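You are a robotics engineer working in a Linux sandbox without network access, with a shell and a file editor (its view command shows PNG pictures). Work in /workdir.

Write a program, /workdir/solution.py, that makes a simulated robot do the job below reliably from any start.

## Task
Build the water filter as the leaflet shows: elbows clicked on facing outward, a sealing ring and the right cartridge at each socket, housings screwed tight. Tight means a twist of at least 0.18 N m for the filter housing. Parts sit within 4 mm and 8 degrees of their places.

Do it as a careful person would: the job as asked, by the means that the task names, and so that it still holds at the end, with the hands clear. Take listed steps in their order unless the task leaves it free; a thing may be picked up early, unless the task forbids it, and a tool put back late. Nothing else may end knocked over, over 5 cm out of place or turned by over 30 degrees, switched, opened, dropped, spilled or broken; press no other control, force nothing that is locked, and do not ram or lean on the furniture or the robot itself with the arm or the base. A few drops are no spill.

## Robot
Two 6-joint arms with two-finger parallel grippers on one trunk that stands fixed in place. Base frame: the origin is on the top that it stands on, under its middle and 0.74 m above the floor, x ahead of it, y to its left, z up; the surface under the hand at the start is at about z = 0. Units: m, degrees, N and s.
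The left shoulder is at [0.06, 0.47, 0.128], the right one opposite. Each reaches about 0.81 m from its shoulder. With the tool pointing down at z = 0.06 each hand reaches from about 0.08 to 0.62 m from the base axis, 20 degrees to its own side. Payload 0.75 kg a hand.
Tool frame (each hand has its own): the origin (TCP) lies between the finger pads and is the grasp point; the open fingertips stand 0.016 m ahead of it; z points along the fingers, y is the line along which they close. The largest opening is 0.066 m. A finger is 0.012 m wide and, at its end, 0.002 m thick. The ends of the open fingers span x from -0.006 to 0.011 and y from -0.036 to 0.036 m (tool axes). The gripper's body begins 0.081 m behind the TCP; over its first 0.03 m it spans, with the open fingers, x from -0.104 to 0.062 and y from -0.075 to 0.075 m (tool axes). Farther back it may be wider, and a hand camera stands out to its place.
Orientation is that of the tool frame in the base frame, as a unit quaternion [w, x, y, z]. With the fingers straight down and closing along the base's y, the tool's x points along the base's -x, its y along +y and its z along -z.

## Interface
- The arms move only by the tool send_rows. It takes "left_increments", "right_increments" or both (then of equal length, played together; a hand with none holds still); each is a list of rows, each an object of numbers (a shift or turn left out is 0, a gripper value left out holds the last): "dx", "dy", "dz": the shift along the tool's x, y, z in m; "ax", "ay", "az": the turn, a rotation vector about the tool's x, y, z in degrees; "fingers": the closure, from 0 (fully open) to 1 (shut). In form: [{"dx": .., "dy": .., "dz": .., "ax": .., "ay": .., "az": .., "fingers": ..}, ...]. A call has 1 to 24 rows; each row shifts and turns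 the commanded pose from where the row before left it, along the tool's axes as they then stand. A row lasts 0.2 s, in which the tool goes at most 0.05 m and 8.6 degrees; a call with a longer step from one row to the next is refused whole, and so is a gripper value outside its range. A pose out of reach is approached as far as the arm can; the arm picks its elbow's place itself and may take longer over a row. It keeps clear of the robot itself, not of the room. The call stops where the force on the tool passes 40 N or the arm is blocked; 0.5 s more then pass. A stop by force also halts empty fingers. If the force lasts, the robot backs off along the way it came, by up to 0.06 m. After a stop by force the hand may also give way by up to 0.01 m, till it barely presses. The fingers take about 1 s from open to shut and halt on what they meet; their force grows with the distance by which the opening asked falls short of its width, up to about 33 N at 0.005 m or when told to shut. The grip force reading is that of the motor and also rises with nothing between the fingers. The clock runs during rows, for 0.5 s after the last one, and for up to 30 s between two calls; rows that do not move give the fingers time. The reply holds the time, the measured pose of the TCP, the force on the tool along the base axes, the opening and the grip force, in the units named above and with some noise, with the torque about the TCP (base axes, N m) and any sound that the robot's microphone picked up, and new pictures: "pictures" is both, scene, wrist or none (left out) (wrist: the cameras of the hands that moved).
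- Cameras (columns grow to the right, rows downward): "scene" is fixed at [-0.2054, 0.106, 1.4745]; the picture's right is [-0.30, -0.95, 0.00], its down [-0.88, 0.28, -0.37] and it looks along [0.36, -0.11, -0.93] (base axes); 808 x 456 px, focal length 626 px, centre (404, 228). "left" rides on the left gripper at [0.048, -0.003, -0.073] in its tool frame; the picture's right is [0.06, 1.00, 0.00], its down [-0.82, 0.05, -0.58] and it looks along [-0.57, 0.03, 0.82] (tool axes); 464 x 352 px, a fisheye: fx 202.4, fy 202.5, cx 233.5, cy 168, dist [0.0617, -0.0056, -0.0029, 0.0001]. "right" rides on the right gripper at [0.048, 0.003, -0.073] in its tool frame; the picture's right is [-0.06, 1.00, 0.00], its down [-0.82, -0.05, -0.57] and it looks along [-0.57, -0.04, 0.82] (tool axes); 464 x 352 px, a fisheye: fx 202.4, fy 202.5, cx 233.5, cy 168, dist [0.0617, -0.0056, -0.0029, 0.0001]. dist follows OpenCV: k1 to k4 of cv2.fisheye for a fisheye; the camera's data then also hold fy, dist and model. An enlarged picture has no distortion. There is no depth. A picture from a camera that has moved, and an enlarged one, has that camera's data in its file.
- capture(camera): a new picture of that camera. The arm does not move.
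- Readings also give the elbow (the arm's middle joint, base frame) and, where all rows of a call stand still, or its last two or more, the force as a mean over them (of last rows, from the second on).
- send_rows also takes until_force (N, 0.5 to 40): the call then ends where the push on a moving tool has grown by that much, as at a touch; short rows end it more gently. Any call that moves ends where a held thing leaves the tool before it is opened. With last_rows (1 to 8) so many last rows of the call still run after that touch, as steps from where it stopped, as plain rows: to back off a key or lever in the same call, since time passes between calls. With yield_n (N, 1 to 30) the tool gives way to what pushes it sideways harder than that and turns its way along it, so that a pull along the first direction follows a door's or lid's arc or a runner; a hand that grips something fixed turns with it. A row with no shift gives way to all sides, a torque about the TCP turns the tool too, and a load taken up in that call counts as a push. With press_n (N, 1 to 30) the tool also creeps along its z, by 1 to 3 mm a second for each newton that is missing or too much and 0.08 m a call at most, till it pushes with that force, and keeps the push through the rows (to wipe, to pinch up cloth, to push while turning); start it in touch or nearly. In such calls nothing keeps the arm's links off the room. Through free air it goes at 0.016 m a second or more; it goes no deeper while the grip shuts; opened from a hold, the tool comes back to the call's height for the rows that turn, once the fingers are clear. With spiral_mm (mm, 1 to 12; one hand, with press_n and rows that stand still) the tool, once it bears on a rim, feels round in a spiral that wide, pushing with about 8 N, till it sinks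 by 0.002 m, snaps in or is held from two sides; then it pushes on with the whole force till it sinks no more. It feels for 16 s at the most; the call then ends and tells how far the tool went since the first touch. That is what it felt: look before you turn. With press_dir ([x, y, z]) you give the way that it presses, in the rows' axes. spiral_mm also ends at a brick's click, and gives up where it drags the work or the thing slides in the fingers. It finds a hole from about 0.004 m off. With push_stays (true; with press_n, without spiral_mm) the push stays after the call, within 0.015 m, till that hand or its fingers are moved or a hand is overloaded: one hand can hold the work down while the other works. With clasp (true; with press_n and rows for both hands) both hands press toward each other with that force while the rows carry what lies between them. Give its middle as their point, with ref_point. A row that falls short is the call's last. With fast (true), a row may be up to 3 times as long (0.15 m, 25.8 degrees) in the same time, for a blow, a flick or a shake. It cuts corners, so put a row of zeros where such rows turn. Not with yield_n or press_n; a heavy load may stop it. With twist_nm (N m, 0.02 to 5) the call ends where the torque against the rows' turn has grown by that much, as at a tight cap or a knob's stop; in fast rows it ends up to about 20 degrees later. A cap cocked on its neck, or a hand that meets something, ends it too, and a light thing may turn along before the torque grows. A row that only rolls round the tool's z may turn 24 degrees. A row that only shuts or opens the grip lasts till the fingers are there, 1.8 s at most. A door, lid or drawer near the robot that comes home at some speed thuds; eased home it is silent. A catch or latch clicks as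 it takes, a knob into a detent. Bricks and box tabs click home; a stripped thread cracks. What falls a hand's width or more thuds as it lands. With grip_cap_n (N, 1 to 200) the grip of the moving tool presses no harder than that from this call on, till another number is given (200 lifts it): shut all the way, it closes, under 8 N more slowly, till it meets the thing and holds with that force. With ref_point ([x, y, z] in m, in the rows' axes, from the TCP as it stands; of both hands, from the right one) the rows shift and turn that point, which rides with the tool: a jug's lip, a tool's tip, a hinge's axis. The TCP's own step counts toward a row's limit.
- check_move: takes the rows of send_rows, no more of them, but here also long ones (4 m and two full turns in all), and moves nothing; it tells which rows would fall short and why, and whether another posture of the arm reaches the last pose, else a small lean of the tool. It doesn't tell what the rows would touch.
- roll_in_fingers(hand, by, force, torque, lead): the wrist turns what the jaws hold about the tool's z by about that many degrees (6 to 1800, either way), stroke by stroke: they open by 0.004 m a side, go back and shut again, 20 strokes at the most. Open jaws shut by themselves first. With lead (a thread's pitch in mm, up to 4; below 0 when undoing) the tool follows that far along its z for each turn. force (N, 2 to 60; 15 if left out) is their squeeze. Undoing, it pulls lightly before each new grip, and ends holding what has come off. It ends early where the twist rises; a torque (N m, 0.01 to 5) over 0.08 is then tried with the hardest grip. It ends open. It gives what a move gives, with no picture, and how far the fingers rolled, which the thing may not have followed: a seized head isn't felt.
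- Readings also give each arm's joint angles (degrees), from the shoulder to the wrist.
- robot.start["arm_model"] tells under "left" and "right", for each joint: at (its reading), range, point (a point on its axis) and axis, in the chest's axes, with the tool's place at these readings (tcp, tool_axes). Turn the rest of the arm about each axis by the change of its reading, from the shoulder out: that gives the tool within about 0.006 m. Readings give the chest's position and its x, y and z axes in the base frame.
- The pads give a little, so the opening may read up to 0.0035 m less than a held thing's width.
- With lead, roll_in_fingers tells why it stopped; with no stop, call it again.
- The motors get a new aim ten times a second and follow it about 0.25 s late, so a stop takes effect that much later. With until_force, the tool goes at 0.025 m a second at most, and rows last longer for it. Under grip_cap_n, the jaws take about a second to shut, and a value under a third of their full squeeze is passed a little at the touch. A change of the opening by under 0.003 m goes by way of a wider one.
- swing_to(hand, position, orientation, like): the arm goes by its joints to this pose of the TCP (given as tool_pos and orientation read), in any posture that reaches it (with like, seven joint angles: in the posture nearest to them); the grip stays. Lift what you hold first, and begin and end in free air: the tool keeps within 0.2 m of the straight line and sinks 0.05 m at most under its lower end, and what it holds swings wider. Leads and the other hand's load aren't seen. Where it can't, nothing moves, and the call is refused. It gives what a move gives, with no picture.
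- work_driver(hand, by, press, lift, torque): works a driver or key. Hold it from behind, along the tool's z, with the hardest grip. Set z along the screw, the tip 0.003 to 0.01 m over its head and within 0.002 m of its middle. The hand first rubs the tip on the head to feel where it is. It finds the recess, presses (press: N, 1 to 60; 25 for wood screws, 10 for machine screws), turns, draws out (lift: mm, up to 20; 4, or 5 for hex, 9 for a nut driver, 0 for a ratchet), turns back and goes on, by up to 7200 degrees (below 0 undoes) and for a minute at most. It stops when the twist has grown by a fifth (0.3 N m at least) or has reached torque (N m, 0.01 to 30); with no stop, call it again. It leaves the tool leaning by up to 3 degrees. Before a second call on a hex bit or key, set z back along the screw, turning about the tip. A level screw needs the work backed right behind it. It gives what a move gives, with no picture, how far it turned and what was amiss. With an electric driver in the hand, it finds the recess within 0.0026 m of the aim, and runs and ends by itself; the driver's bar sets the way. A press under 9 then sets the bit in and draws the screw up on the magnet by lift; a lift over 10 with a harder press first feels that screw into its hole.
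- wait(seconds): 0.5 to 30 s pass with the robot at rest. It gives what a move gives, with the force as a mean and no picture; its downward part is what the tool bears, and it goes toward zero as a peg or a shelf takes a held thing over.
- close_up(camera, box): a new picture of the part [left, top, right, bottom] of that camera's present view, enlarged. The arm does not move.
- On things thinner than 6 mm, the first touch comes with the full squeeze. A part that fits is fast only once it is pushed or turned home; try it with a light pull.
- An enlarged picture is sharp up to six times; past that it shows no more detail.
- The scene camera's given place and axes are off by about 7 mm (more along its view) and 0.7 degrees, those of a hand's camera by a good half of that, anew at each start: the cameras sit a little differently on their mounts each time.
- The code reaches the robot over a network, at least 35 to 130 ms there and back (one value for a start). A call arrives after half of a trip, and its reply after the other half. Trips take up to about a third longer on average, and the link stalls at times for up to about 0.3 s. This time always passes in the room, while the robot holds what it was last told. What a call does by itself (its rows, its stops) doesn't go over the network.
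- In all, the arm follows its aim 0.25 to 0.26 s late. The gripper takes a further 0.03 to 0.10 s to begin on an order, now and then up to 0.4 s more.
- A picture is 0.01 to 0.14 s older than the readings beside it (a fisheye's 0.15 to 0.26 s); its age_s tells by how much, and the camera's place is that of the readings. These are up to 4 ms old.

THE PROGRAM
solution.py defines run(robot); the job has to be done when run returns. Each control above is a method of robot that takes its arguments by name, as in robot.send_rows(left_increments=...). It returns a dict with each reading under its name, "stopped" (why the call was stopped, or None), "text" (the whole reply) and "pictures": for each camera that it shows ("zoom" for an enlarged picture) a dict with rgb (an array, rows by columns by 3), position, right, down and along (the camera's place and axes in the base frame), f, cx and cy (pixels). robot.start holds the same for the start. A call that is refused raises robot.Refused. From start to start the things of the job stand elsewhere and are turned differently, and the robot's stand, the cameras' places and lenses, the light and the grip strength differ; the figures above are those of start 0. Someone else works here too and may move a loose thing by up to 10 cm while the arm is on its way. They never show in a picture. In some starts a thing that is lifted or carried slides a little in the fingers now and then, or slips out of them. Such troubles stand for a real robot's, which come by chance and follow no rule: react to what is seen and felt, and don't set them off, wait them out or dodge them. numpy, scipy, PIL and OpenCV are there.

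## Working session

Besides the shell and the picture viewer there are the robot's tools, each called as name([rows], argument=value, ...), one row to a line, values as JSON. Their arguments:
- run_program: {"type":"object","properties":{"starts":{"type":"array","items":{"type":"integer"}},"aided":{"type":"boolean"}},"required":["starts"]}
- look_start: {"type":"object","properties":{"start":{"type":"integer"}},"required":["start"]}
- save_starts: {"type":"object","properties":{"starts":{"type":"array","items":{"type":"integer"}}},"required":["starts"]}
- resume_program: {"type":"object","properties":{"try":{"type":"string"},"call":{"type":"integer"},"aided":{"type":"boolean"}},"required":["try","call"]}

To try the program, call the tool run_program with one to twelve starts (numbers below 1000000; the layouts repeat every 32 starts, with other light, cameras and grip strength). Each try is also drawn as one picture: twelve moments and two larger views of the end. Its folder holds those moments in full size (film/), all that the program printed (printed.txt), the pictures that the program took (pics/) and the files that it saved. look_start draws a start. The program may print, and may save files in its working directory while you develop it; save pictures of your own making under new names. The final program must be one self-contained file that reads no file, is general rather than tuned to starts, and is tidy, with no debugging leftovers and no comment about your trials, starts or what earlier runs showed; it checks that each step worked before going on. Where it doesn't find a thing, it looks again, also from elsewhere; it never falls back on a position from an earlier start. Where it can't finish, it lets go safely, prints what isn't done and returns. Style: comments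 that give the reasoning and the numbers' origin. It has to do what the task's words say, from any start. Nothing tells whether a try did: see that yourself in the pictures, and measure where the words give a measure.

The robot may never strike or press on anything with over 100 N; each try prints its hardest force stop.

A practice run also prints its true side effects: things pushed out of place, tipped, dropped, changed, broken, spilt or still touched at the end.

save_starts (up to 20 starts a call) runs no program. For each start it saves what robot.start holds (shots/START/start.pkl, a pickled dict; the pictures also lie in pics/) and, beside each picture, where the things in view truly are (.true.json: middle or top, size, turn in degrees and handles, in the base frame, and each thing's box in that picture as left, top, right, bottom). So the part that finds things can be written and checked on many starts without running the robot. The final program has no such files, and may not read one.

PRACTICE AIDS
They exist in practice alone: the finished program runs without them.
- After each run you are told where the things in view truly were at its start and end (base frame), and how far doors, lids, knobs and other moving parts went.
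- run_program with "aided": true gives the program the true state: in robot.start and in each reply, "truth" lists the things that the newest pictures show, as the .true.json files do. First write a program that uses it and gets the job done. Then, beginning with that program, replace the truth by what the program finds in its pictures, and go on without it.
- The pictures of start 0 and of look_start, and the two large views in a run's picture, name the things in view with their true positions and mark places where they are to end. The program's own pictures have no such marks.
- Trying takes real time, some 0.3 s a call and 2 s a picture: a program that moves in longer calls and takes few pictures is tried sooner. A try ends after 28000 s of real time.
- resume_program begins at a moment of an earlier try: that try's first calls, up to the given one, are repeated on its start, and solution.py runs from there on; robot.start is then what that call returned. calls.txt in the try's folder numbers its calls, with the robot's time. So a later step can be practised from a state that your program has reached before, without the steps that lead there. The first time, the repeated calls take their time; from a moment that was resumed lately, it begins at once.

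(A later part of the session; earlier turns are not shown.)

```bash
cd /workdir; cat src/30_shapes* src/40_arm*
```

```text
# ---------------------------------------------------------------------------
# Shapes. Sizes were measured in enlarged pictures of the parts and the hand.
# A part's own frame has its origin in the middle of its foot, and z up.
# ---------------------------------------------------------------------------

# The base: x runs from IN to OUT, and the labels lie on the -y side.
SLAB = np.array([0.27, 0.13, 0.030])
SOCKETS = [np.array([x, 0.02]) for x in (-0.0855, 0.0, 0.0855)]
SOCKET_TOP, SOCKET_RADIUS, SOCKET_BORE, SPIGOT_TOP = 0.0485, 0.023, 0.0178, 0.054
STEMS = [np.array([x, -0.0455]) for x in (-0.1075, 0.1075)]
STEM_TOP, STEM_RADIUS = 0.044, 0.0042
LABEL_Y, LABEL_HALF = -0.02, (0.028, 0.006)

BOARD = np.array([0.25, 0.25, 0.012])
# On one board two ribs carry the rings: their top, how far off the middle they run, and their half extent.
RIB_TOP, RIBS_OUT, RIBS_HALF = 0.020, 0.07, (0.017, 0.119)

# The leaflet leans back from its lower edge, which is its frame's x axis.
LEAFLET_HALF_WIDTH, LEAFLET_TOP = 0.21, np.array([0.0, 0.146, 0.265])

OPEN = 0.066
# The middle of the fingers' gripping faces lies this far along the tool's x, their tips along its z.
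PAD_X, TIP = 0.003, 0.0165


def rounded_slab(size, r=0.002):
    x, y, z = size / [2, 2, 1]
    cuts = ((0, r, r), (r, 0, r), (r, r, 0), (0.3 * r, r, 0.3 * r), (r, 0.3 * r, 0.3 * r))
    return np.vstack([box((a - x, x - a), (b - y, y - b), (c, z - c)) for a, b, c in cuts])


BOARD_SOLID = rounded_slab(BOARD)
# The base's sides mirror the wood, so it is its top face that stands out, up to the middle of its rounded edges.
SLAB_FACE = box((-0.1332, 0.1332), (-0.064, 0.064), (0.028,))
SOCKET_SOLIDS = [lathe((SOCKET_RADIUS, SLAB[2]), (SOCKET_RADIUS, SOCKET_TOP), centre=c, n=16) for c in SOCKETS]


def base_outline(eye):
    edges = Edges(eye)
    edges.silhouette(SLAB_FACE, PALE_ON_WOOD, 0.006, SOCKET_SOLIDS)
    for centre in SOCKETS:
        edges.silhouette(circle(SOCKET_BORE, SOCKET_TOP, centre), DARK_INSIDE, 0.003)
    # The first label is white on white; the other two are dark.
    for x, _ in SOCKETS[1:]:
        label = box(x + LABEL_HALF[0] * np.array([-1, 1]), LABEL_Y + LABEL_HALF[1] * np.array([-1, 1]), (SLAB[2],))
        edges.silhouette(label, DARK_INSIDE, 0.003, SOCKET_SOLIDS)
    return edges


BASE_POINTS = grid((-SLAB[0] / 2, SLAB[0] / 2, 9), (-SLAB[1] / 2, SLAB[1] / 2, 4), (SLAB[2], SLAB[2], 1))


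def board_outline(eye):
    edges = Edges(eye)
    edges.silhouette(BOARD_SOLID, PALE_ON_WOOD, 0.008)
    return edges


LEAFLET_SHEET = np.array([[x, 0, 0] + k * LEAFLET_TOP for x in (-LEAFLET_HALF_WIDTH, LEAFLET_HALF_WIDTH)
                          for k in (0, 1)])


def leaflet_outline(eye):
    edges = Edges(eye)
    edges.silhouette(LEAFLET_SHEET, PALE_ON_WOOD, 0.008)
    return edges


def finger(width, side):
    """The tapering front part of a finger, in the tool frame."""
    y = side * (width / 2 + np.array([0.0, 0.0013, 0.0032, 0.0227]))
    return np.vstack([box((-0.0009, 0.0084), y[:2], (TIP,)), box((-0.0162, 0.0194), y[2:], (-0.035,))])


def finger_root(width, side):
    y = side * (width / 2 + np.array([0.002, 0.029]))
    return box((-0.026, 0.028), y, (-0.033, -0.07))


def fingers_outline(width):
    def outline(eye):
        edges = Edges(eye)
        for side in (1, -1):
            edges.silhouette(finger(width, side), DARK_INSIDE, 0.001, where=lambda p: p[:, 2] > -0.018)
        return edges
    return outline


def gripper_solids(width):
    """What a hand's camera sees of that hand."""
    rail = box((-0.04, 0.02), (-0.076, 0.076), (-0.07, -0.1))
    return [part(width, side) for part in (finger, finger_root) for side in (1, -1)] + [rail]


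def leaning(azimuth, lean, roll=0.0):
    """Tool axes that lean from straight down toward the azimuth, and are then rolled.

    Without roll the fingers close level, and the camera is on the side away from the azimuth."""
    return rz(azimuth) @ ry(-lean) @ np.diag([-1.0, 1, -1]) @ rz(roll)


def grip(point, azimuth, lean, reach, roll=0):
    """The tool's pose in a part's frame, with the fingertips reaching that far past the point."""
    axes = leaning(azimuth, lean, roll)
    return pose(point - axes @ [PAD_X, 0, TIP - reach], axes)


SPINS = np.array([pose(axes=rz(degrees)) for degrees in range(0, 360, 15)])
LEVELS = (0.0, BOARD[2], SLAB[2])


class Part:
    """A thing to be fitted. pose is None until it has been found."""

    kind = ""
    radius = height = 0.0
    opening = OPEN
    # The turns that leave it looking the same: about its axis, and end over end.
    spins, is_reversible = SPINS, False
    # (how it is tipped, the levels it may rest on, the headings to try) for each way of lying.
    attitudes = []
    # In wide pictures of the table, what it must show of its outline and colour to count as found.
    # Each lies between what the true part and what the best look-alike get.
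    least_support, least_colour = 0.65, 0.0
    # How it may be laid down on its side.
    lying = [ry(90)]
    # Fitting it: the height of its foot when seated; how far above that it meets its guide, and
    # clears all below it; from how high above the seat it is let go; and the push (N) that seats it.
    level, entry, clears, drop, push = SLAB[2], 0.0, 0.0, 0.0, 0

    def __init__(self, name, colour):
        self.name, self.colour = name, colour
        self.pose = None
        # Its pose on the base, once it has been fitted there.
        self.seat = None

    @property
    def centroid(self):
        return Z * self.height / 2

    @property
    def middle(self):
        return apply(self.pose, self.centroid)

    @property
    def tilt(self):
        return angle(self.pose[:3, 2], Z)

    @property
    def is_in_doubt(self):
        return self.tilt > 20 and not self.is_reversible

    def alternatives(self):
        """The poses that a wide picture may confuse with the one that was found."""
        return [self.pose, self.pose @ pose((0, 0, self.height), rx(180))]

    def likenesses(self, T):
        """The poses that look the same as T."""
        ends = [T, T @ pose((0, 0, self.height), rx(180))] if self.is_reversible else [T]
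        return np.vstack([end @ self.spins for end in ends])

    def solids(self):
        """Corner points of its convex pieces."""
        return [lathe((self.radius, 0), (self.radius, self.height))]

    def cylinders(self):
        """(pose of the middle, radius, half length) of the pieces to keep clear of."""
        return [(pose((0, 0, self.height / 2)), self.radius, self.height / 2)]

    def opaque(self):
        """The cylinders that hide what is behind them."""
        return self.cylinders()

    def skin(self):
        """Points on the surface, to test it against other things."""
        return np.vstack([apply(T, circle(r, z, n=10)) for T, r, half in self.cylinders()
                          for z in np.linspace(-half, half, 2 + int(half / 0.012))])

    def core(self):
        """Points well inside, which show the part's colour from every side."""
        return np.vstack([apply(T, circle(0.45 * r, z, n=4)) for T, r, half in self.cylinders()
                          for z in np.linspace(0.005 - half, half - 0.005, 2 + int(half / 0.012))])

    def unspun(self, covariance):
        """A covariance of its pose, without the spin about its axis if it is round."""
        keep = np.r_[np.ones(5), 1 if len(self.spins) == 1 else 0.001]
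        return covariance * np.outer(keep, keep)

    def span(self, grip_pose):
        """Its width between the fingers."""
        return np.ptp(np.vstack(self.solids()) @ grip_pose[:3, 1])

    def makeshift_grips(self):
        """Poorer grips, for where none of the proper ones will do."""
        return []

    def sketch(self, eye):
        """The edges that stay put when it is seen from various sides above."""
        return self.outline(eye)

    def resting(self, axes, level=0.0):
        """The pose with these axes that lies on the level, its middle over the origin."""
        middle, lowest = axes @ self.centroid, (np.vstack(self.solids()) @ axes[2]).min()
        return pose((-middle[0], -middle[1], level - lowest), axes)

    def grounded(self):
        """Its pose, set onto the table, a board or the base if it was seen within 4 mm of that."""
        gaps = np.array(LEVELS) - apply(self.pose, np.vstack(self.solids()))[:, 2].min()
        least = min(gaps, key=abs)
        return shifted(self.pose, least * Z * (abs(least) < 0.004))

    def rests(self):
        """The ways it may lie about: on the table, a board or the base, or leaning on an edge of one."""
        return [self.resting(rz(yaw) @ tipped, level) for tipped, levels, yaws in self.attitudes
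                for level in levels for yaw in yaws]


class Elbow(Part):
    """Its spout points along x."""

    kind = "elbow"
    radius, height, opening = 0.0095, 0.0315, 0.05
    spins, least_support, least_colour = SPINS[:1], 0.48, 0.72
    attitudes = [(rx(roll), LEVELS, range(0, 360, 20)) for roll in (0, 90, 180, 270)]
    lying = [rx(90), rx(270)]
    # The click takes 8 to 10 N.
    entry = clears = STEM_TOP - SLAB[2]
    push = 13
    SPOUT = pose((0, 0, 0.0225), ry(90))
    SPOUT_RADIUS, SPOUT_BORE, SPOUT_END, COLLET_RADIUS, COLLET_END = 0.0072, 0.0034, 0.0213, 0.0063, 0.0242
    BODY = lathe((0.0088, 0), (radius, 0.001), (radius, 0.027), (0.0091, 0.0287), (0.0082, 0.0302), (0.0067, 0.0312),
                 (0.005, height))
    ARM = apply(SPOUT, lathe((SPOUT_RADIUS, 0), (SPOUT_RADIUS, SPOUT_END - 0.0007), (0.0065, SPOUT_END)))
    COLLET = apply(SPOUT, lathe((COLLET_RADIUS, SPOUT_END), (COLLET_RADIUS, COLLET_END)))
    centroid = np.array([0.0035, 0, 0.017])
    is_in_doubt = True

    def alternatives(self):
        turns = [rz(yaw) @ tipped for tipped, _, yaws in self.attitudes for yaw in yaws]
        return [self.pose] + [pose(self.middle - axes @ self.centroid, axes) for axes in turns]

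    def solids(self):
        return [self.BODY, self.ARM, self.COLLET]

    def cylinders(self):
        half = self.COLLET_END / 2
        return super().cylinders() + [(self.SPOUT @ pose((0, 0, half)), self.SPOUT_RADIUS, half)]

    def grips(self):
        """Across the body, askew by no more than the fingers clear the spout; or from spout to back."""
        leans = range(-180, 180, 10)
        middle = self.SPOUT[:3, 3] + X * (self.COLLET_END - self.radius) / 2
        return ([grip((0, 0, 0.021), side + askew, lean, 0.007)
                 for side in (0, 180) for askew in (-12, 0, 12) for lean in leans]
                + [grip(middle, side, lean, 0.006) for side in (90, -90) for lean in leans])

    def makeshift_grips(self):
        """From top to foot, to take it away from a board's edge."""
        return [grip(Z * self.height / 2, side + askew, 90, 0.005, roll)
                for side in (90, -90) for askew in (-20, 0, 20) for roll in (90, -90)]

    def outline(self, eye):
        edges = Edges(eye)
        kind = BLUE_INSIDE if self.colour == "blue" else GREEN_INSIDE
        towards = unit(eye - self.SPOUT[:3, 3])
        collet_in_front = [self.COLLET] if towards[0] > 0.2 else []
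        edges.silhouette(self.BODY, kind, 0.001, [self.ARM] + collet_in_front)
        edges.silhouette(self.ARM, kind, 0.001, [self.BODY] + collet_in_front)
        edges.silhouette(self.COLLET, ANY, 0.001, [] if collet_in_front else [self.BODY, self.ARM])
        if towards[0] > 0.4:
            edges.silhouette(apply(self.SPOUT, circle(self.SPOUT_BORE, self.COLLET_END)), DARK_INSIDE, 0.001)
        if towards[2] < -0.5:
            edges.silhouette(circle(STEM_RADIUS), DARK_INSIDE, 0.001)
        return edges


class Ring(Part):
    kind = "ring"
    radius, height, is_reversible = 0.0285, 0.005, True
    attitudes = [(ry(0), LEVELS + (RIB_TOP, SOCKET_TOP), [0]), (ry(15), LEVELS, range(0, 360, 45)),
                 (ry(30), LEVELS, range(0, 360, 45))]
    lying = []
    # The fingertips reach below the ring, and would meet the slab before it does.
    entry = clears = SOCKET_TOP - SLAB[2]
    drop = 0.004
    BORE, BEVEL = 0.0235, 0.001
    OUTSIDE = lathe((radius - BEVEL, 0), (radius, BEVEL), (radius, height - BEVEL), (radius - BEVEL, height))
    INSIDE = circle(BORE + BEVEL), circle(BORE, BEVEL), circle(BORE, height - BEVEL), circle(BORE + BEVEL, height)

    def opaque(self):
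        middle = pose(((self.radius + self.BORE) / 2, 0, self.height / 2), rx(90))
        return [(T @ middle, self.height / 2, 0.01) for T in SPINS[::3]]

    def core(self):
        return circle((self.radius + self.BORE) / 2, self.height / 2, n=16)

    def grips(self):
        return [grip((0, 0, self.height / 2), 0, lean, 0.005) for lean in range(-30, 41, 10)]

    def makeshift_grips(self):
        """With the very tips, when it lies flat on something."""
        return [grip((0, 0, self.height / 2), 0, lean, 0.0018 - 0.004 * math.sin(math.radians(abs(lean))))
                for lean in range(-20, 21, 10)]

    def outline(self, eye):
        edges = Edges(eye)
        edges.silhouette(self.OUTSIDE, RED_INSIDE, 0.002)
        # The hole is what shows through all of the inner edges.
        for edge in self.INSIDE:
            others = [other for other in self.INSIDE if other is not edge]
            edges.silhouette(edge, -RED_INSIDE, 0.002, where=lambda p: np.all([covered(p, o, eye) for o in others], 0))
        return edges


class Cartridge(Part):
    kind = "cartridge"
    radius, height, opening, is_reversible = 0.0159, 0.105, 0.055, True
    attitudes = [(ry(0), LEVELS, [0]), (ry(90), LEVELS, range(0, 180, 8)), (ry(82), [0], range(0, 360, 8)),
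                 (ry(72), [0], range(0, 360, 8))]
    entry = clears = SPIGOT_TOP - SLAB[2]
    push = 4
    BORE, PLEATS_RADIUS, END_CAP = 0.0057, 0.0154, 0.005

    def __init__(self, name, colour):
        super().__init__(name, colour)
        self.least_support, self.least_colour = (0.75, 0.0) if colour == "white" else (0.6, 0.35)

    def grips(self):
        return [grip((0, 0, self.height - 0.018), 0, lean, 0.011) for lean in range(-90, 91, 10)]

    def makeshift_grips(self):
        """By the middle, and less deep, where both ends lie too close to something."""
        return [grip(self.centroid, 0, side * lean, 0.006) for side in (1, -1) for lean in (70, 90)]

    def outline(self, eye):
        edges = Edges(eye)
        kind = {"blue": BLUE_INSIDE, "black": DARK_INSIDE, "white": ANY}[self.colour]
        points, directions = along_loop(rim_of(self.solids()[0], eye), 0.002)
        on_pleats = (points[:, 2] > self.END_CAP) & (points[:, 2] < self.height - self.END_CAP)
        points[on_pleats, :2] *= self.PLEATS_RADIUS / self.radius
        edges.add(points, directions, kind)
        for z, outward in ((0, -1), (self.height, 1)):
            if outward * (eye[2] - z) > 0.02:
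                edges.silhouette(circle(self.BORE, z, n=24), DARK_INSIDE, 0.0015)
        return edges


class Housing(Part):
    """A clear tube between an open collar at the foot and a closed cap on top."""
< truncated lines 350-456 >
...os(np.clip(M[..., 2, 2], -1, 1)),
                       np.arctan2(M[..., 2, 1], -M[..., 2, 0])])
    return np.moveaxis(np.concatenate([first, last]), 0, -1)


def in_range(q):
    return np.all((q >= LOWEST) & (q <= HIGHEST), -1)


def quaternion_pose(position, wxyz):
    return pose(position, Rotation.from_quat(np.roll(wxyz, -1)).as_matrix())


class Arm:
    """One arm. Its poses are the true ones, as far as the calibration knows them."""

    # The readings' error: each joint's offset (degrees), each joint's sag (degrees for
    # each N m of weight it bears), the camera's place on its mount (m, rad) and a shift
    # of the whole arm (m). These are their standard deviations before any picture.
    OFFSET, SAG, MOUNT, SHIFT = slice(0, 6), slice(6, 12), slice(12, 18), slice(18, 21)
    ERROR_SPREAD = np.r_[1, 1, 1.5, 2.5, 2.5, 4, 0.01, 0.15, 0.4, 1, 1, 1, [0.004] * 3, [0.006] * 3, [0.0015] * 3]

    def __init__(self, link, side):
        self.link, self.side = link, side
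        start = link.reply
        self.shoulder = np.add(start["chest position"], start["arm_model"][side]["point"][1])
        self.nominal_mount = inv(self.read_pose) @ View(start["pictures"][side]).read_pose
        self.calibration = None
        self.heading = np.zeros(6)
        self.holding = self.in_hand = None
        # While the hand is close to things: the free pose to which it can go straight back.
        self.retreat = None

    def frozen(self):
        """The arm as it reads now. Its poses still gain from what the calibration learns later."""
        arm = copy.copy(self)
        arm.link = copy.copy(self.link)
        return arm

    @property
    def error(self):
        return self.calibration.state[self.calibration.span[self.side]]

    def reading(self, name):
        return np.array(self.link.reply[f"{self.side}_{name}"])

    @property
    def read_pose(self):
        return quaternion_pose(self.reading("tool_pos"), self.reading("orientation"))

    @property
    def read_joints(self):
        return np.delete(self.reading("joint angles"), 2) * JOINT_SIGNS[self.side]

    @property
    def width(self):
        return float(self.reading("grip_width"))

    @property
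    def load(self):
        """The held part's pose."""
        return self.tool @ self.in_hand

    def weight_on(self, q):
        """The torque of gravity on each joint. Rough masses do, since the sag's size is fitted."""
        elbow, wrist, tool, axes = links(q, self.shoulder)
        masses = ((0.8, 1, (self.shoulder + elbow) / 2), (0.7, 2, (elbow + wrist) / 2),
                  (0.8, 5, apply(tool, [-0.01, 0, -0.11])))
        pivots = np.array([self.shoulder, self.shoulder, elbow, wrist, wrist, wrist])
        return sum((np.arange(6) <= last) * (np.cross(at - pivots, -9.81 * mass * Z) * axes).sum(1)
                   for mass, last, at in masses)

    def joint_error(self, q, error):
        return error[self.OFFSET] + error[self.SAG] * self.weight_on(q)

    def tool_under(self, error):
        q = self.read_joints
        read, true = links(np.array([q, q + self.joint_error(q, error)]), self.shoulder)[2]
        return shifted(true @ inv(read) @ self.read_pose, error[self.SHIFT])

    def mount_under(self, error):
        return nudge(self.nominal_mount, error[self.MOUNT])

    @property
    def tool(self):
        return self.tool_under(self.error)

    @property
    def camera(self):
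        return self.tool @ self.mount_under(self.error)

    @property
    def origin(self):
        return self.shoulder + self.error[self.SHIFT]

    def joints_for(self, tool):
        return joints_for(np.asarray(tool), self.origin)

    @property
    def joints(self):
        """The true joint angles now."""
        q = self.read_joints
        q = q + self.joint_error(q, self.error)
        finer = self.joints_for(self.tool)
        return finer if np.abs(finer - q).max() < 3 else q

    def send(self, rows, **options):
        return self.link.call("send_rows", **{f"{self.side}_increments": rows}, **options)

    def rows_along(self, path):
        """Rows that take the tool through these joint angles, leading each joint by its stiction."""
        aims, turned_at = [], self.joints
        for q in [turned_at, *path]:
            moves = np.abs(q - turned_at) > 0.08
            self.heading = np.where(moves, np.sign(q - turned_at), self.heading)
            turned_at = np.where(moves, q, turned_at)
            lead = self.heading * (STICTION + STICTION_BY_LOAD * np.abs(self.weight_on(q)))
            aims.append(q + lead - self.joint_error(q, self.error))
        tools, rows = links(np.array(aims), self.shoulder)[2], []
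        for a, b in zip(tools, tools[1:]):
            step = difference(a, b)
            parts = int(max(np.linalg.norm(step[:3]) / 0.049, np.linalg.norm(step[3:]) / 0.148)) + 1
            for k in range(parts):
                shift = Rotation.from_rotvec(-step[3:] * k / parts).apply(step[:3]) / parts
                values = np.r_[shift, np.degrees(step[3:]) / parts]
                rows.append(dict(zip(("dx", "dy", "dz", "ax", "ay", "az"), values.tolist())))
        return rows

    def paced(self, corners, speed):
        """Joint angles, one set for each row, along straight joint paths with a gentle start and end."""
        corners = np.vstack([self.joints, corners])
        fine = np.vstack([corners[:1]] + [np.linspace(a, b, 2 + int(np.abs(b - a).max()))[1:]
                                          for a, b in zip(corners, corners[1:])])
        tools = links(fine, self.origin)[2]
        way = np.linalg.norm(np.diff(tools[:, :3, 3], axis=0), axis=1)
        swing = np.linalg.norm(np.diff(tools[:, :3, :3], axis=0), axis=(1, 2)) / math.sqrt(2)
        # A row lasts 0.2 s. A turn counts as the way of a point 0.3 m out, so that at
        # the top speed of 0.2 m/s it stays under the 8.6 degrees that a row may have.
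        cost = np.r_[0, np.cumsum(np.maximum(way, 0.3 * swing) / (0.2 * speed) + 1e-9)]
        n = int(cost[-1] + min(2, 3 * cost[-1])) + 1
        pace = np.minimum(1, np.minimum(np.arange(1, n + 1), np.arange(n, 0, -1)) / 3)
        at = np.cumsum(pace) / pace.sum() * cost[-1]
        return np.array([np.interp(at, cost, column) for column in fine.T]).T

    def follow(self, corners, speed=0.2, **options):
        """Moves through the joint angles; tells why the robot stopped short, if it did."""
        rows = self.rows_along(self.paced(corners, speed)) + [{}]
        for first in range(0, len(rows), 24):
            stopped = self.send(rows[first:first + 24], **options)["stopped"]
            if stopped:
                return stopped
        return None

    def line_to(self, tool):
        """Joint angles along the straight line to a tool pose."""
        start = self.tool
        step = difference(start, tool)
        n = 1 + int(max(np.linalg.norm(step[:3]) / 0.005, np.linalg.norm(step[3:]) / 0.05))
        path = np.vstack([self.joints, self.joints_for([nudge(start, step * k / n) for k in range(1, n + 1)])])
        path = np.unwrap(path, period=360, axis=0)
        if np.abs(np.diff(path, axis=0)).max() > 25:
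            raise Trouble("the arm cannot go straight there")
        return path[1:]

    def glide(self, tool, speed=0.1, **options):
        return self.follow(self.line_to(tool), speed, **options)

    def settle(self, tool, point=(0, 0, 0), across=0.001, height=0.002, degrees=1.0, tries=5):
        """Corrects until a point of the tool is where it would be in that pose."""
        for attempt in range(tries + 1):
            miss = apply(self.tool, point) - apply(tool, point)
            if np.hypot(*miss[:2]) < across and abs(miss[2]) < height and gap(self.tool, tool)[1] < degrees:
                return True
            if attempt < tries:
                self.glide(tool)
        return False

    def press(self, newtons, rows, **options):
        """Pushes straight down for so many rows."""
        down = -self.read_pose[2, :3]
        return self.send([{}] * rows, press_n=newtons, press_dir=down.tolist(), **options)

    def set_opening(self, width, force=200):
        self.send([{"fingers": float(np.clip(1 - width / OPEN, 0, 1))}, {}], grip_cap_n=force)

    def view(self, picture):
        view = View(picture, self.camera)
        view.hide([apply(self.tool, solid) for solid in gripper_solids(self.width)], int(view.focal[0] / 80))
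        return view

    def picture(self):
        return self.link.ask("capture", camera=self.side)["pictures"][self.side]

    def look(self):
        return self.view(self.picture())

    def look_closely(self, points, margin):
        """An enlarged picture that takes in the points and a margin (m) round them."""
        wide = self.link.lenses[self.side]
        wide.pose = self.camera
        points = np.atleast_2d(points)
        pixels = np.clip(wide.pixels(points), 0, wide.size)
        border = margin * wide.focal[0] / np.linalg.norm(points - wide.eye, axis=1).min()
        low = np.clip(pixels.min(0) - border, 0, wide.size - 24)
        high = np.clip(pixels.max(0) + border, low + 24, wide.size)
        reply = self.link.ask("close_up", camera=self.side, box=np.r_[low, high].astype(int).tolist())
        return self.view(reply["pictures"]["zoom"])


class Link:
    """The robot and its newest readings."""

    def __init__(self, robot):
        self.robot, self.reply, self.sounds = robot, robot.start, []
        self.lenses = {side: View(robot.start["pictures"][side]) for side in SIDES}

    def ask(self, name, **arguments):
        try:
            return getattr(self.robot, name)(**arguments)
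        except self.robot.Refused as refusal:
            raise Trouble(f"the robot refused {name}: {refusal}") from refusal

    def call(self, name, **arguments):
        reply = self.ask(name, **arguments)
        self.reply = {**self.reply, **reply}
        self.sounds += [word for line in re.findall("heard:.*", reply["text"]) for word in re.findall(r"\w+", line)[1:]]
        return reply


class Landmark:
    """A big thing that stands flat on the table. Its x, y and heading belong to the calibration's state."""

    def __init__(self, calibration, first, outline):
        self.calibration, self.span, self.outline = calibration, slice(first, first + 3), outline
        self.found = False

    def pose_under(self, state):
        x, y, yaw = state[self.span]
        return pose((x, y, 0), rz(yaw))

    @property
    def pose(self):
        return self.pose_under(self.calibration.state)

    def loosen(self, shift, degrees):
        self.calibration.covariance[self.span, self.span] += np.diag([shift, shift, degrees]) ** 2

    def guess(self, T, shift, degrees):
        """Forgets where it was."""
        self.calibration.state[self.span] = T[0, 3], T[1, 3], heading(T[:3, 0])
        self.calibration.covariance[self.span] = self.calibration.covariance[:, self.span] = 0
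        self.loosen(shift, degrees)


class Calibration:
    """A Kalman filter for the errors of both arms and the places of the base and the two boards."""

    # What the error model leaves over, at the tool.
    UNEXPLAINED = spread(0.0008, 0.25)

    def __init__(self, arms):
        n = len(Arm.ERROR_SPREAD)
        self.state = np.zeros(9 + 2 * n)
        self.covariance = np.diag(np.r_[np.ones(9), Arm.ERROR_SPREAD, Arm.ERROR_SPREAD] ** 2)
        self.base = Landmark(self, 0, base_outline)
        self.boards = [Landmark(self, first, board_outline) for first in (3, 6)]
        self.span = {arm.side: slice(9 + k * n, 9 + (k + 1) * n) for k, arm in enumerate(arms)}
        for arm in arms:
            arm.calibration = self

    def slopes(self, predict):
        here = predict(self.state)
        return np.array([difference(here, predict(self.state + step)) for step in 1e-4 * np.eye(len(self.state))]).T / 1e-4

    def learn(self, predict, seen, noise):
        """Takes in one pose that a camera saw; refuses it if it lies over five deviations off."""
        slopes, miss = self.slopes(predict), difference(predict(self.state), seen)
        weight = np.linalg.inv(slopes @ self.covariance @ slopes.T + noise)
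        if miss @ weight @ miss > 45:
            return False
        gain = self.covariance @ slopes.T @ weight
        self.state = self.state + gain @ miss
        self.covariance = self.covariance - gain @ slopes @ self.covariance
        self.covariance = (self.covariance + self.covariance.T) / 2
        return True

    def in_camera(self, arm, landmark):
        """The landmark's pose in the arm's camera, as a function of the state."""
        cameras = {}

        def predict(state):
            error = state[self.span[arm.side]]
            if error.tobytes() not in cameras:
                cameras[error.tobytes()] = inv(arm.tool_under(error) @ arm.mount_under(error))
            return cameras[error.tobytes()] @ landmark.pose_under(state)
        return predict

    def sight(self, arm, view, landmark):
        """The landmark's pose as this view shows it, or None. The filter learns from it."""
        predict, expected = self.in_camera(arm, landmark), landmark.pose
        slopes, unexplained = self.slopes(predict), spread_about(expected, self.UNEXPLAINED, arm.tool)
        covariance = slopes @ self.covariance @ slopes.T + unexplained
        loose = 4 * covariance + spread(0.002, 0.5)
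        for start in (expected, None):
            start = search(view, landmark.outline, expected, loose) if start is None else start
            found = fit([view], landmark.outline, start, 4 * loose, expected)
            if found.support > 0.8 and found.count > 50:
                local = fit([view], landmark.outline, found.pose, covariance, expected, reaches=(2, 2))
                if self.learn(predict, inv(view.pose) @ found.pose, np.linalg.inv(found.information + np.eye(6)) + unexplained):
                    # The same pose relative to the camera, whose own pose has just been corrected.
                    return arm.camera @ inv(view.pose) @ local.pose
        return None

    def learn_mount(self, arm, picture):
        """Finds the camera's place on the hand from the open, empty fingers in its picture."""
        def tool_in_camera(state):
            return inv(arm.mount_under(state[self.span[arm.side]]))

        view, outline = View(picture, arm.camera), fingers_outline(arm.width)
        # Only the step from the nearly black fingers counts, not steps among lighter things.
        view.log = np.minimum(view.log, np.float32(math.log(120)))
        loose = spread_about(arm.tool, spread(0.004, 0.4), view.pose)
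        found = fit([view], outline, search(view, outline, arm.tool, loose), 4 * loose, arm.tool)
        if found.support < 0.9:
            return False
        noise = np.linalg.inv(found.information + np.eye(6)) + spread(0.0002, 0.1)
        return self.learn(tool_in_camera, inv(view.pose) @ found.pose, noise)
```

```bash
cd /workdir; sed -n 345,401p src/30_shapes.py; sed -n 1,58p src/40_arm.py; cat src/50_room.py
```

```text
        return edges


class Housing(Part):
    """A clear tube between an open collar at the foot and a closed cap on top."""

    kind = "housing"
    radius, height = 0.0277, 0.125
    attitudes = ([(ry(tilt), LEVELS + (0.04, SOCKET_TOP), [0]) for tilt in (0, 180)]
                 + [(ry(90), LEVELS[:2], range(0, 360, 8))]
                 + [(ry(tilt), [0], range(0, 360, 8)) for tilt in (76, 84, 96, 104)])
    # It rests on the thread until it is turned, and has to pass over the cartridge.
    level, push = 0.043, 5
    entry, clears = SOCKET_TOP - level, SLAB[2] + Cartridge.height - level
    BORE, TUBE_RADIUS, COLLAR_TOP, CAP_FOOT, CAP_RADIUS = 0.0238, 0.026, 0.0148, 0.1058, 0.0275
    COLLAR = lathe((radius, 0), (radius, COLLAR_TOP))
    CAP = lathe((CAP_RADIUS, CAP_FOOT), (CAP_RADIUS, height - 0.0036), (CAP_RADIUS - 0.0032, height - 0.0003))

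    def opaque(self):
        return [(pose((0, 0, (low + high) / 2)), self.radius, (high - low) / 2)
                for low, high in ((0, self.COLLAR_TOP), (self.CAP_FOOT, self.height))]

    def core(self):
        return circle(0.016, (self.CAP_FOOT + self.height) / 2, n=8)

    def grips(self):
        return [grip((0, 0, 0.11), 0, lean, 0.012) for lean in range(-90, 91, 10)]

    def makeshift_grips(self):
        """By the tube, and less deep, where the cap lies too close to a wall or the leaflet."""
        return [grip((0, 0, z), 0, side * lean, 0.007) for z in (0.03, 0.06, 0.09)
                for side in (1, -1) for lean in (70, 90, 110)]

    def sketch(self, eye):
        """Lying, it shows best by the tops of its two white bands and the sides of its tube."""
        if abs(unit(eye)[2]) > 0.7:
            return self.outline(eye)
        edges, up = Edges(eye), unit(eye * [1, 1, 0])
        for z in (0, self.COLLAR_TOP, self.CAP_FOOT, self.height - 0.001):
            edges.silhouette(circle(self.radius, z), ANY, 0.006, where=lambda p: p @ up > 0.6 * self.radius)
        for side in (1, -1):
            points = side * self.TUBE_RADIUS * cross(up, Z) + np.linspace(0.03, 0.09, 6)[:, None] * Z
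            edges.add(points, np.tile(Z, (6, 1)), ANY)
        return edges

    def outline(self, eye):
        edges = Edges(eye)
        cap_is_nearer = eye[2] > self.height / 2
        edges.silhouette(self.CAP, ANY, 0.003, [] if cap_is_nearer else [self.COLLAR])
        edges.silhouette(self.COLLAR, ANY, 0.003, [self.CAP] if cap_is_nearer else [])
        if eye[2] > self.COLLAR_TOP + 0.01:
            edges.silhouette(circle(self.BORE, self.COLLAR_TOP), ANY, 0.003, [self.CAP])
            edges.silhouette(circle(self.radius, self.COLLAR_TOP), ANY, 0.003, [self.CAP],
                             where=lambda p: unit(p[:, :2]) @ unit(eye[:2]) > 0.5)
        elif eye[2] < -0.01:
            edges.silhouette(circle(self.BORE, 0), ANY, 0.003)
        return edges
# ---------------------------------------------------------------------------
# The arms: kinematics, the error of their readings, and moving them.
# ---------------------------------------------------------------------------

SIDES = ("left", "right")
# Link sizes and joint ranges are those of robot.start["arm_model"]. The six moving
# joints are counted the same way in both arms: the left arm reads three of them negated.
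UPPER_ARM, FOREARM, HAND = np.array([0.06, 0.0, 0.3]), 0.3, 0.2
JOINT_SIGNS = {"left": np.array([-1, 1, 1, -1, 1, -1]), "right": np.ones(6)}
JOINT_AXES = (2, 1, 1, 2, 1, 2)
# Kept inside the ranges by what the readings may be off, and clear of the two
# singular postures: the straight elbow (11 degrees) and the straight wrist (0).
LOWEST = np.array([-120.0, -80, 23, -140, 14, -168])
HIGHEST = np.array([120.0, 66, 165, 140, 121, 168])
# A joint sticks until its aim is ahead of it by these degrees, and these more for each N m
# that it bears: nine tenths of what small steps to and fro measure, so as not to overshoot.
STICTION, STICTION_BY_LOAD = np.array([0.16, 0.22, 0.28, 0.14, 0.21, 0.12]), np.array([0, 0.08, 0, 0, 0, 0])


class Trouble(Exception):
    """A step did not work out."""


def spins(axis, degrees):
    c, s = np.cos(np.radians(degrees)), np.sin(np.radians(degrees))
    R = np.zeros(np.shape(degrees) + (3, 3))
    i, j = (axis + 1) % 3, (axis + 2) % 3
    R[..., axis, axis], R[..., i, i], R[..., j, j], R[..., j, i], R[..., i, j] = 1, c, c, s, -s
    return R


def links(q, shoulder):
    """Elbow, wrist, tool pose and joint axes for joint angles (..., 6)."""
    R, frames = np.eye(3), []
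    for k, axis in enumerate(JOINT_AXES):
        R = R @ spins(axis, q[..., k])
        frames.append(R)
    elbow = shoulder + frames[1] @ UPPER_ARM
    wrist = elbow + FOREARM * frames[2][..., 2]
    tool = np.zeros(q.shape[:-1] + (4, 4))
    tool[..., :3, :3], tool[..., :3, 3], tool[..., 3, 3] = R, wrist + HAND * R[..., 2], 1
    return elbow, wrist, tool, np.stack([F[..., axis] for F, axis in zip(frames, JOINT_AXES)], -2)


def joints_for(tool, shoulder):
    """Joint angles, elbow up and wrist bent down, for tool poses (..., 4, 4)."""
    R = tool[..., :3, :3]
    wrist = tool[..., :3, 3] - HAND * R[..., 2] - shoulder
    out = np.hypot(wrist[..., 0], wrist[..., 1])
    upper, crank = np.linalg.norm(UPPER_ARM), math.atan2(UPPER_ARM[0], UPPER_ARM[2])
    bend = np.arccos(np.clip((out ** 2 + wrist[..., 2] ** 2 - upper ** 2 - FOREARM ** 2) / (2 * upper * FOREARM), -1, 1))
    lean = np.arctan2(out, wrist[..., 2]) - np.arctan2(FOREARM * np.sin(bend), upper + FOREARM * np.cos(bend))
    first = np.degrees([np.arctan2(wrist[..., 1], wrist[..., 0]), lean - crank, bend + crank])
    M = np.swapaxes(spins(2, first[0]) @ spins(1, first[1] + first[2]), -1, -2) @ R
    last = np.degrees([np.arctan2(M[..., 1, 2], M[..., 0, 2]), np.arccos(np.clip(M[..., 2, 2], -1, 1)),
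                       np.arctan2(M[..., 2, 1], -M[..., 2, 0])])
    return np.moveaxis(np.concatenate([first, last]), 0, -1)

# ---------------------------------------------------------------------------
# What is in the way, and paths round it.
# ---------------------------------------------------------------------------

# The table top that the robot is bolted to; walls rise from its far and right edges.
TABLE_X, TABLE_Y = (-0.05, 0.74), (-0.645, 0.55)
# No part is taller than a housing on a board or on its socket.
TALLEST = 0.17
# Kept from all things on the way: the soft arm cuts corners by about half of it.
MARGIN = 0.02


def balls(points, radius):
    return np.c_[points, np.broadcast_to(radius, len(points))]


# The hand behind its fingers as balls (x, y, z, radius) in the tool frame, each with some
# 6 mm to spare: the rail, the fisheye, the bracket opposite it, and the wrist.
HAND_BALLS = np.vstack([
    balls(grid((-0.024, 0.012, 3), (-0.064, 0.064, 8), (-0.09, -0.09, 1)), 0.021),
    balls(grid((0.03, 0.051, 2), (0, 0, 1), (-0.079, -0.079, 1)), 0.02),
    balls(grid((-0.098, -0.098, 1), (-0.014, 0.014, 3), (-0.11, -0.098, 2)), 0.021),
    balls(grid((-0.075, -0.05, 2), (-0.012, 0.012, 2), (-0.118, -0.118, 1)), 0.025),
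    balls(grid((-0.005, -0.005, 1), (0, 0, 1), (-0.2, -0.125, 4)), 0.046)])


def hand_balls(width):
    """The whole hand; the fingers have next to nothing to spare at their tips, more farther back."""
    rows = []
    for z, x_low, x_high, inner, outer, radius in (
            (0.0155, 0.0, 0.0075, 0.001, 0.001, 0.001), (0.008, -0.002, 0.009, 0.0015, 0.003, 0.0015),
            (0.0, -0.004, 0.01, 0.0025, 0.006, 0.0025), (-0.01, -0.006, 0.011, 0.004, 0.009, 0.004),
            (-0.022, -0.01, 0.014, 0.006, 0.014, 0.006), (-0.04, -0.02, 0.021, 0.009, 0.022, 0.009),
            (-0.06, -0.016, 0.018, 0.013, 0.02, 0.012)):
        y = width / 2 + np.array([inner, outer])
        rows.append(balls(box(np.linspace(x_low, x_high, 3), np.r_[y, -y], (z,)), radius))
    return np.vstack(rows + [HAND_BALLS])


class Block:
    """A box, or with one half size less a cylinder about z, centred on its pose."""

    def __init__(self, T, *half):
        self.into, self.centre, self.half = inv(T), T[:3, 3], np.array(half)
        self.reach = np.linalg.norm(half)

    def distance(self, points):
        p = apply(self.into, points)
        if len(self.half) == 2:
            p = np.stack([np.hypot(p[..., 0], p[..., 1]), p[..., 2]], -1)
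        beyond = np.abs(p) - self.half
        return np.linalg.norm(np.maximum(beyond, 0), axis=-1) + np.minimum(beyond.max(-1), 0)


def rod(a, b, radius):
    return Block(pose((a + b) / 2, frame(b - a)), radius, np.linalg.norm(b - a) / 2 + radius / 2)


def blocks_at(T, cylinders):
    return [Block(T @ middle, radius, half) for middle, radius, half in cylinders]


def base_blocks(T):
    blocks = [Block(T @ pose((0, 0, SLAB[2] / 2)), *SLAB / 2)]
    blocks += [Block(T @ pose((*c, SOCKET_TOP / 2)), SOCKET_RADIUS, SOCKET_TOP / 2) for c in SOCKETS]
    return blocks + [Block(T @ pose((*c, STEM_TOP / 2)), STEM_RADIUS, STEM_TOP / 2) for c in STEMS]


def leaflet_block(T):
    lean = frame(LEAFLET_TOP)
    middle = LEAFLET_TOP / 2 + 0.045 * lean[:, 1]
    return Block(T @ pose(middle, lean), LEAFLET_HALF_WIDTH + 0.005, 0.05, np.linalg.norm(LEAFLET_TOP) / 2 + 0.005)


def segment_distance(points, a, b):
    along = b - a
    share = np.clip(((points - a) * along).sum(-1, keepdims=True) / (along * along).sum(-1, keepdims=True), 0, 1)
    return np.linalg.norm(points - a - share * along, axis=-1)


class Space:
    """The room as one arm meets it, with its fingers at a given opening and perhaps a load."""

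    def __init__(self, arm, blocks, width, load=None):
        self.arm, self.blocks = arm, blocks
        self.balls = hand_balls(width)
        if load is not None:
            self.balls = np.vstack([self.balls, balls(load, 0.002)])

    def clearance(self, q):
        """Least gap to anything, for each set of joint angles (n, 6); -1 outside the joints' ranges."""
        q = np.atleast_2d(q)
        result, valid = np.full(len(q), -1.0), np.flatnonzero(in_range(q))
        for first in range(0, len(valid), 200):
            some = valid[first:first + 200]
            result[some] = self._clearance(q[some])
        return result

    def _clearance(self, q):
        shoulder = self.arm.origin
        elbow, wrist, tool, _ = links(q, shoulder)
        hand = np.einsum("nij,kj->nki", tool[:, :3, :3], self.balls[:, :3]) + tool[:, None, :3, 3]
        limb = elbow[:, None] + np.linspace(0, 1, 7)[:, None] * (wrist - elbow)[:, None]
        points = np.concatenate([hand, limb], 1)
        radii = np.r_[self.balls[:, 3], 0.075, 0.07, 0.05, 0.05, 0.05, 0.05, 0.05]
        walls = np.minimum(TABLE_X[1] - points[..., 0], points[..., 1] - TABLE_Y[0])
        least = (np.minimum(points[..., 2], walls - 0.01) - radii).min(1)
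        for block in self.blocks:
            near = np.linalg.norm(points - block.centre, axis=-1) - radii < block.reach + 0.04
            which, ball = np.nonzero(near)
            np.minimum.at(least, which, block.distance(points[near]) - radii[ball])
        # The hand against its own arm; the balls next to the wrist belong there.
        far = np.linalg.norm(self.balls[:, :3] + HAND * Z, axis=1) > 0.085
        for a, b, radius in ((shoulder, elbow[:, None], 0.05), (elbow[:, None], wrist[:, None], 0.026),
                             (shoulder * [1, 1, 0], shoulder * [1, 1, 0.3], 0.11)):
            own = segment_distance(hand[:, far], a, b) - radius - self.balls[far, 3]
            least = np.minimum(least, own.min(1) + 0.01)
        return np.minimum(least, 0.04)

    def clearance_at(self, tools):
        return self.clearance(self.arm.joints_for(tools))

    def passable(self, a, b):
        """Whether the straight joint path keeps the margin, bar what its two ends themselves lack."""
        path = np.linspace(a, b, 2 + int(np.abs(b - a).max() / 1.5))
        gaps = self._clearance(path)
        way = np.r_[0, np.cumsum(np.linalg.norm(np.diff(links(path, self.arm.origin)[2][:, :3, 3], axis=0), axis=1))]
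        needed = np.minimum(MARGIN, np.minimum(gaps[0] + 0.15 * way, gaps[-1] + 0.15 * (way[-1] - way)) - 0.002)
        return bool(np.all(gaps >= needed))

    def ways_out(self, q):
        """Free postures with the hand raised or drawn back from this one."""
        tool = links(q, self.arm.origin)[2]
        inward = unit((self.arm.origin - tool[:3, 3]) * [1, 1, 0])
        moves = [up * Z + back * inward for up in (0.03, 0.07, 0.12, 0.18, 0.25) for back in (0, 0.05, 0.12)]
        raised = self.arm.joints_for([shifted(tool, move) for move in moves] + [backed(tool, 0.04), backed(tool, 0.09)])
        # Tipping the whole arm back at the shoulder raises the hand in any posture.
        tipped = [q - [0, a, b, 0, -c, 0] for a, b, c in ((12, 0, 6), (25, 0, 15), (35, -10, 20), (25, 20, 35))]
        options = np.vstack([raised, np.clip(tipped, LOWEST, HIGHEST)])
        return options[(self.clearance(options) > MARGIN) & (np.abs(options - q).max(1) < 100)]

    def route(self, goal):
        """Corners of the shortest free joint path to the goal, by way of raised postures where need be."""
        ends = np.array([self.arm.joints, goal])
        high = np.array([[share * ends[0, 0] + (1 - share) * ends[1, 0], shoulder, 75, 0, wrist, end[5]]
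                         for share in (0, 0.5, 1) for shoulder, wrist in ((-30, 115), (-10, 80)) for end in ends])
        stops = np.vstack([ends, self.ways_out(ends[0]), self.ways_out(ends[1]), high[self.clearance(high) > MARGIN]])
        # Joints count by how far they move the hand; each corner costs a little as well.
        lengths = np.linalg.norm((stops[:, None] - stops) * [1, 1, 0.7, 0.3, 0.4, 0.2], axis=-1) + 3
        if self.arm.holding is None:
            # Things may have been moved since they were seen, so an empty hand would rather cross above them all.
            places = links(stops, self.arm.origin)[2][:, :3, 3]
            low = np.maximum(TALLEST + 0.04 - places[:, 2], 0)
            lengths += 1500 * (low[:, None] + low) * np.linalg.norm((places[:, None] - places)[..., :2], axis=-1)
        checked = set()
        while True:
            path = shortest_path(lengths)
            if path is None:
                raise Trouble(f"the {self.arm.side} arm finds no free path")
            for leg in zip(path, path[1:]):
                if leg not in checked and not self.passable(*stops[list(leg)]):
                    lengths[leg] = np.inf
                    break
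                checked.add(leg)
            else:
                return stops[path[1:]]


def shortest_path(lengths):
    """The stops of the shortest way from stop 0 to stop 1, or None."""
    _, before = dijkstra(lengths, indices=0, return_predecessors=True)
    path = [1]
    while before[path[0]] >= 0:
        path.insert(0, int(before[path[0]]))
    return path if path[0] == 0 else None
```

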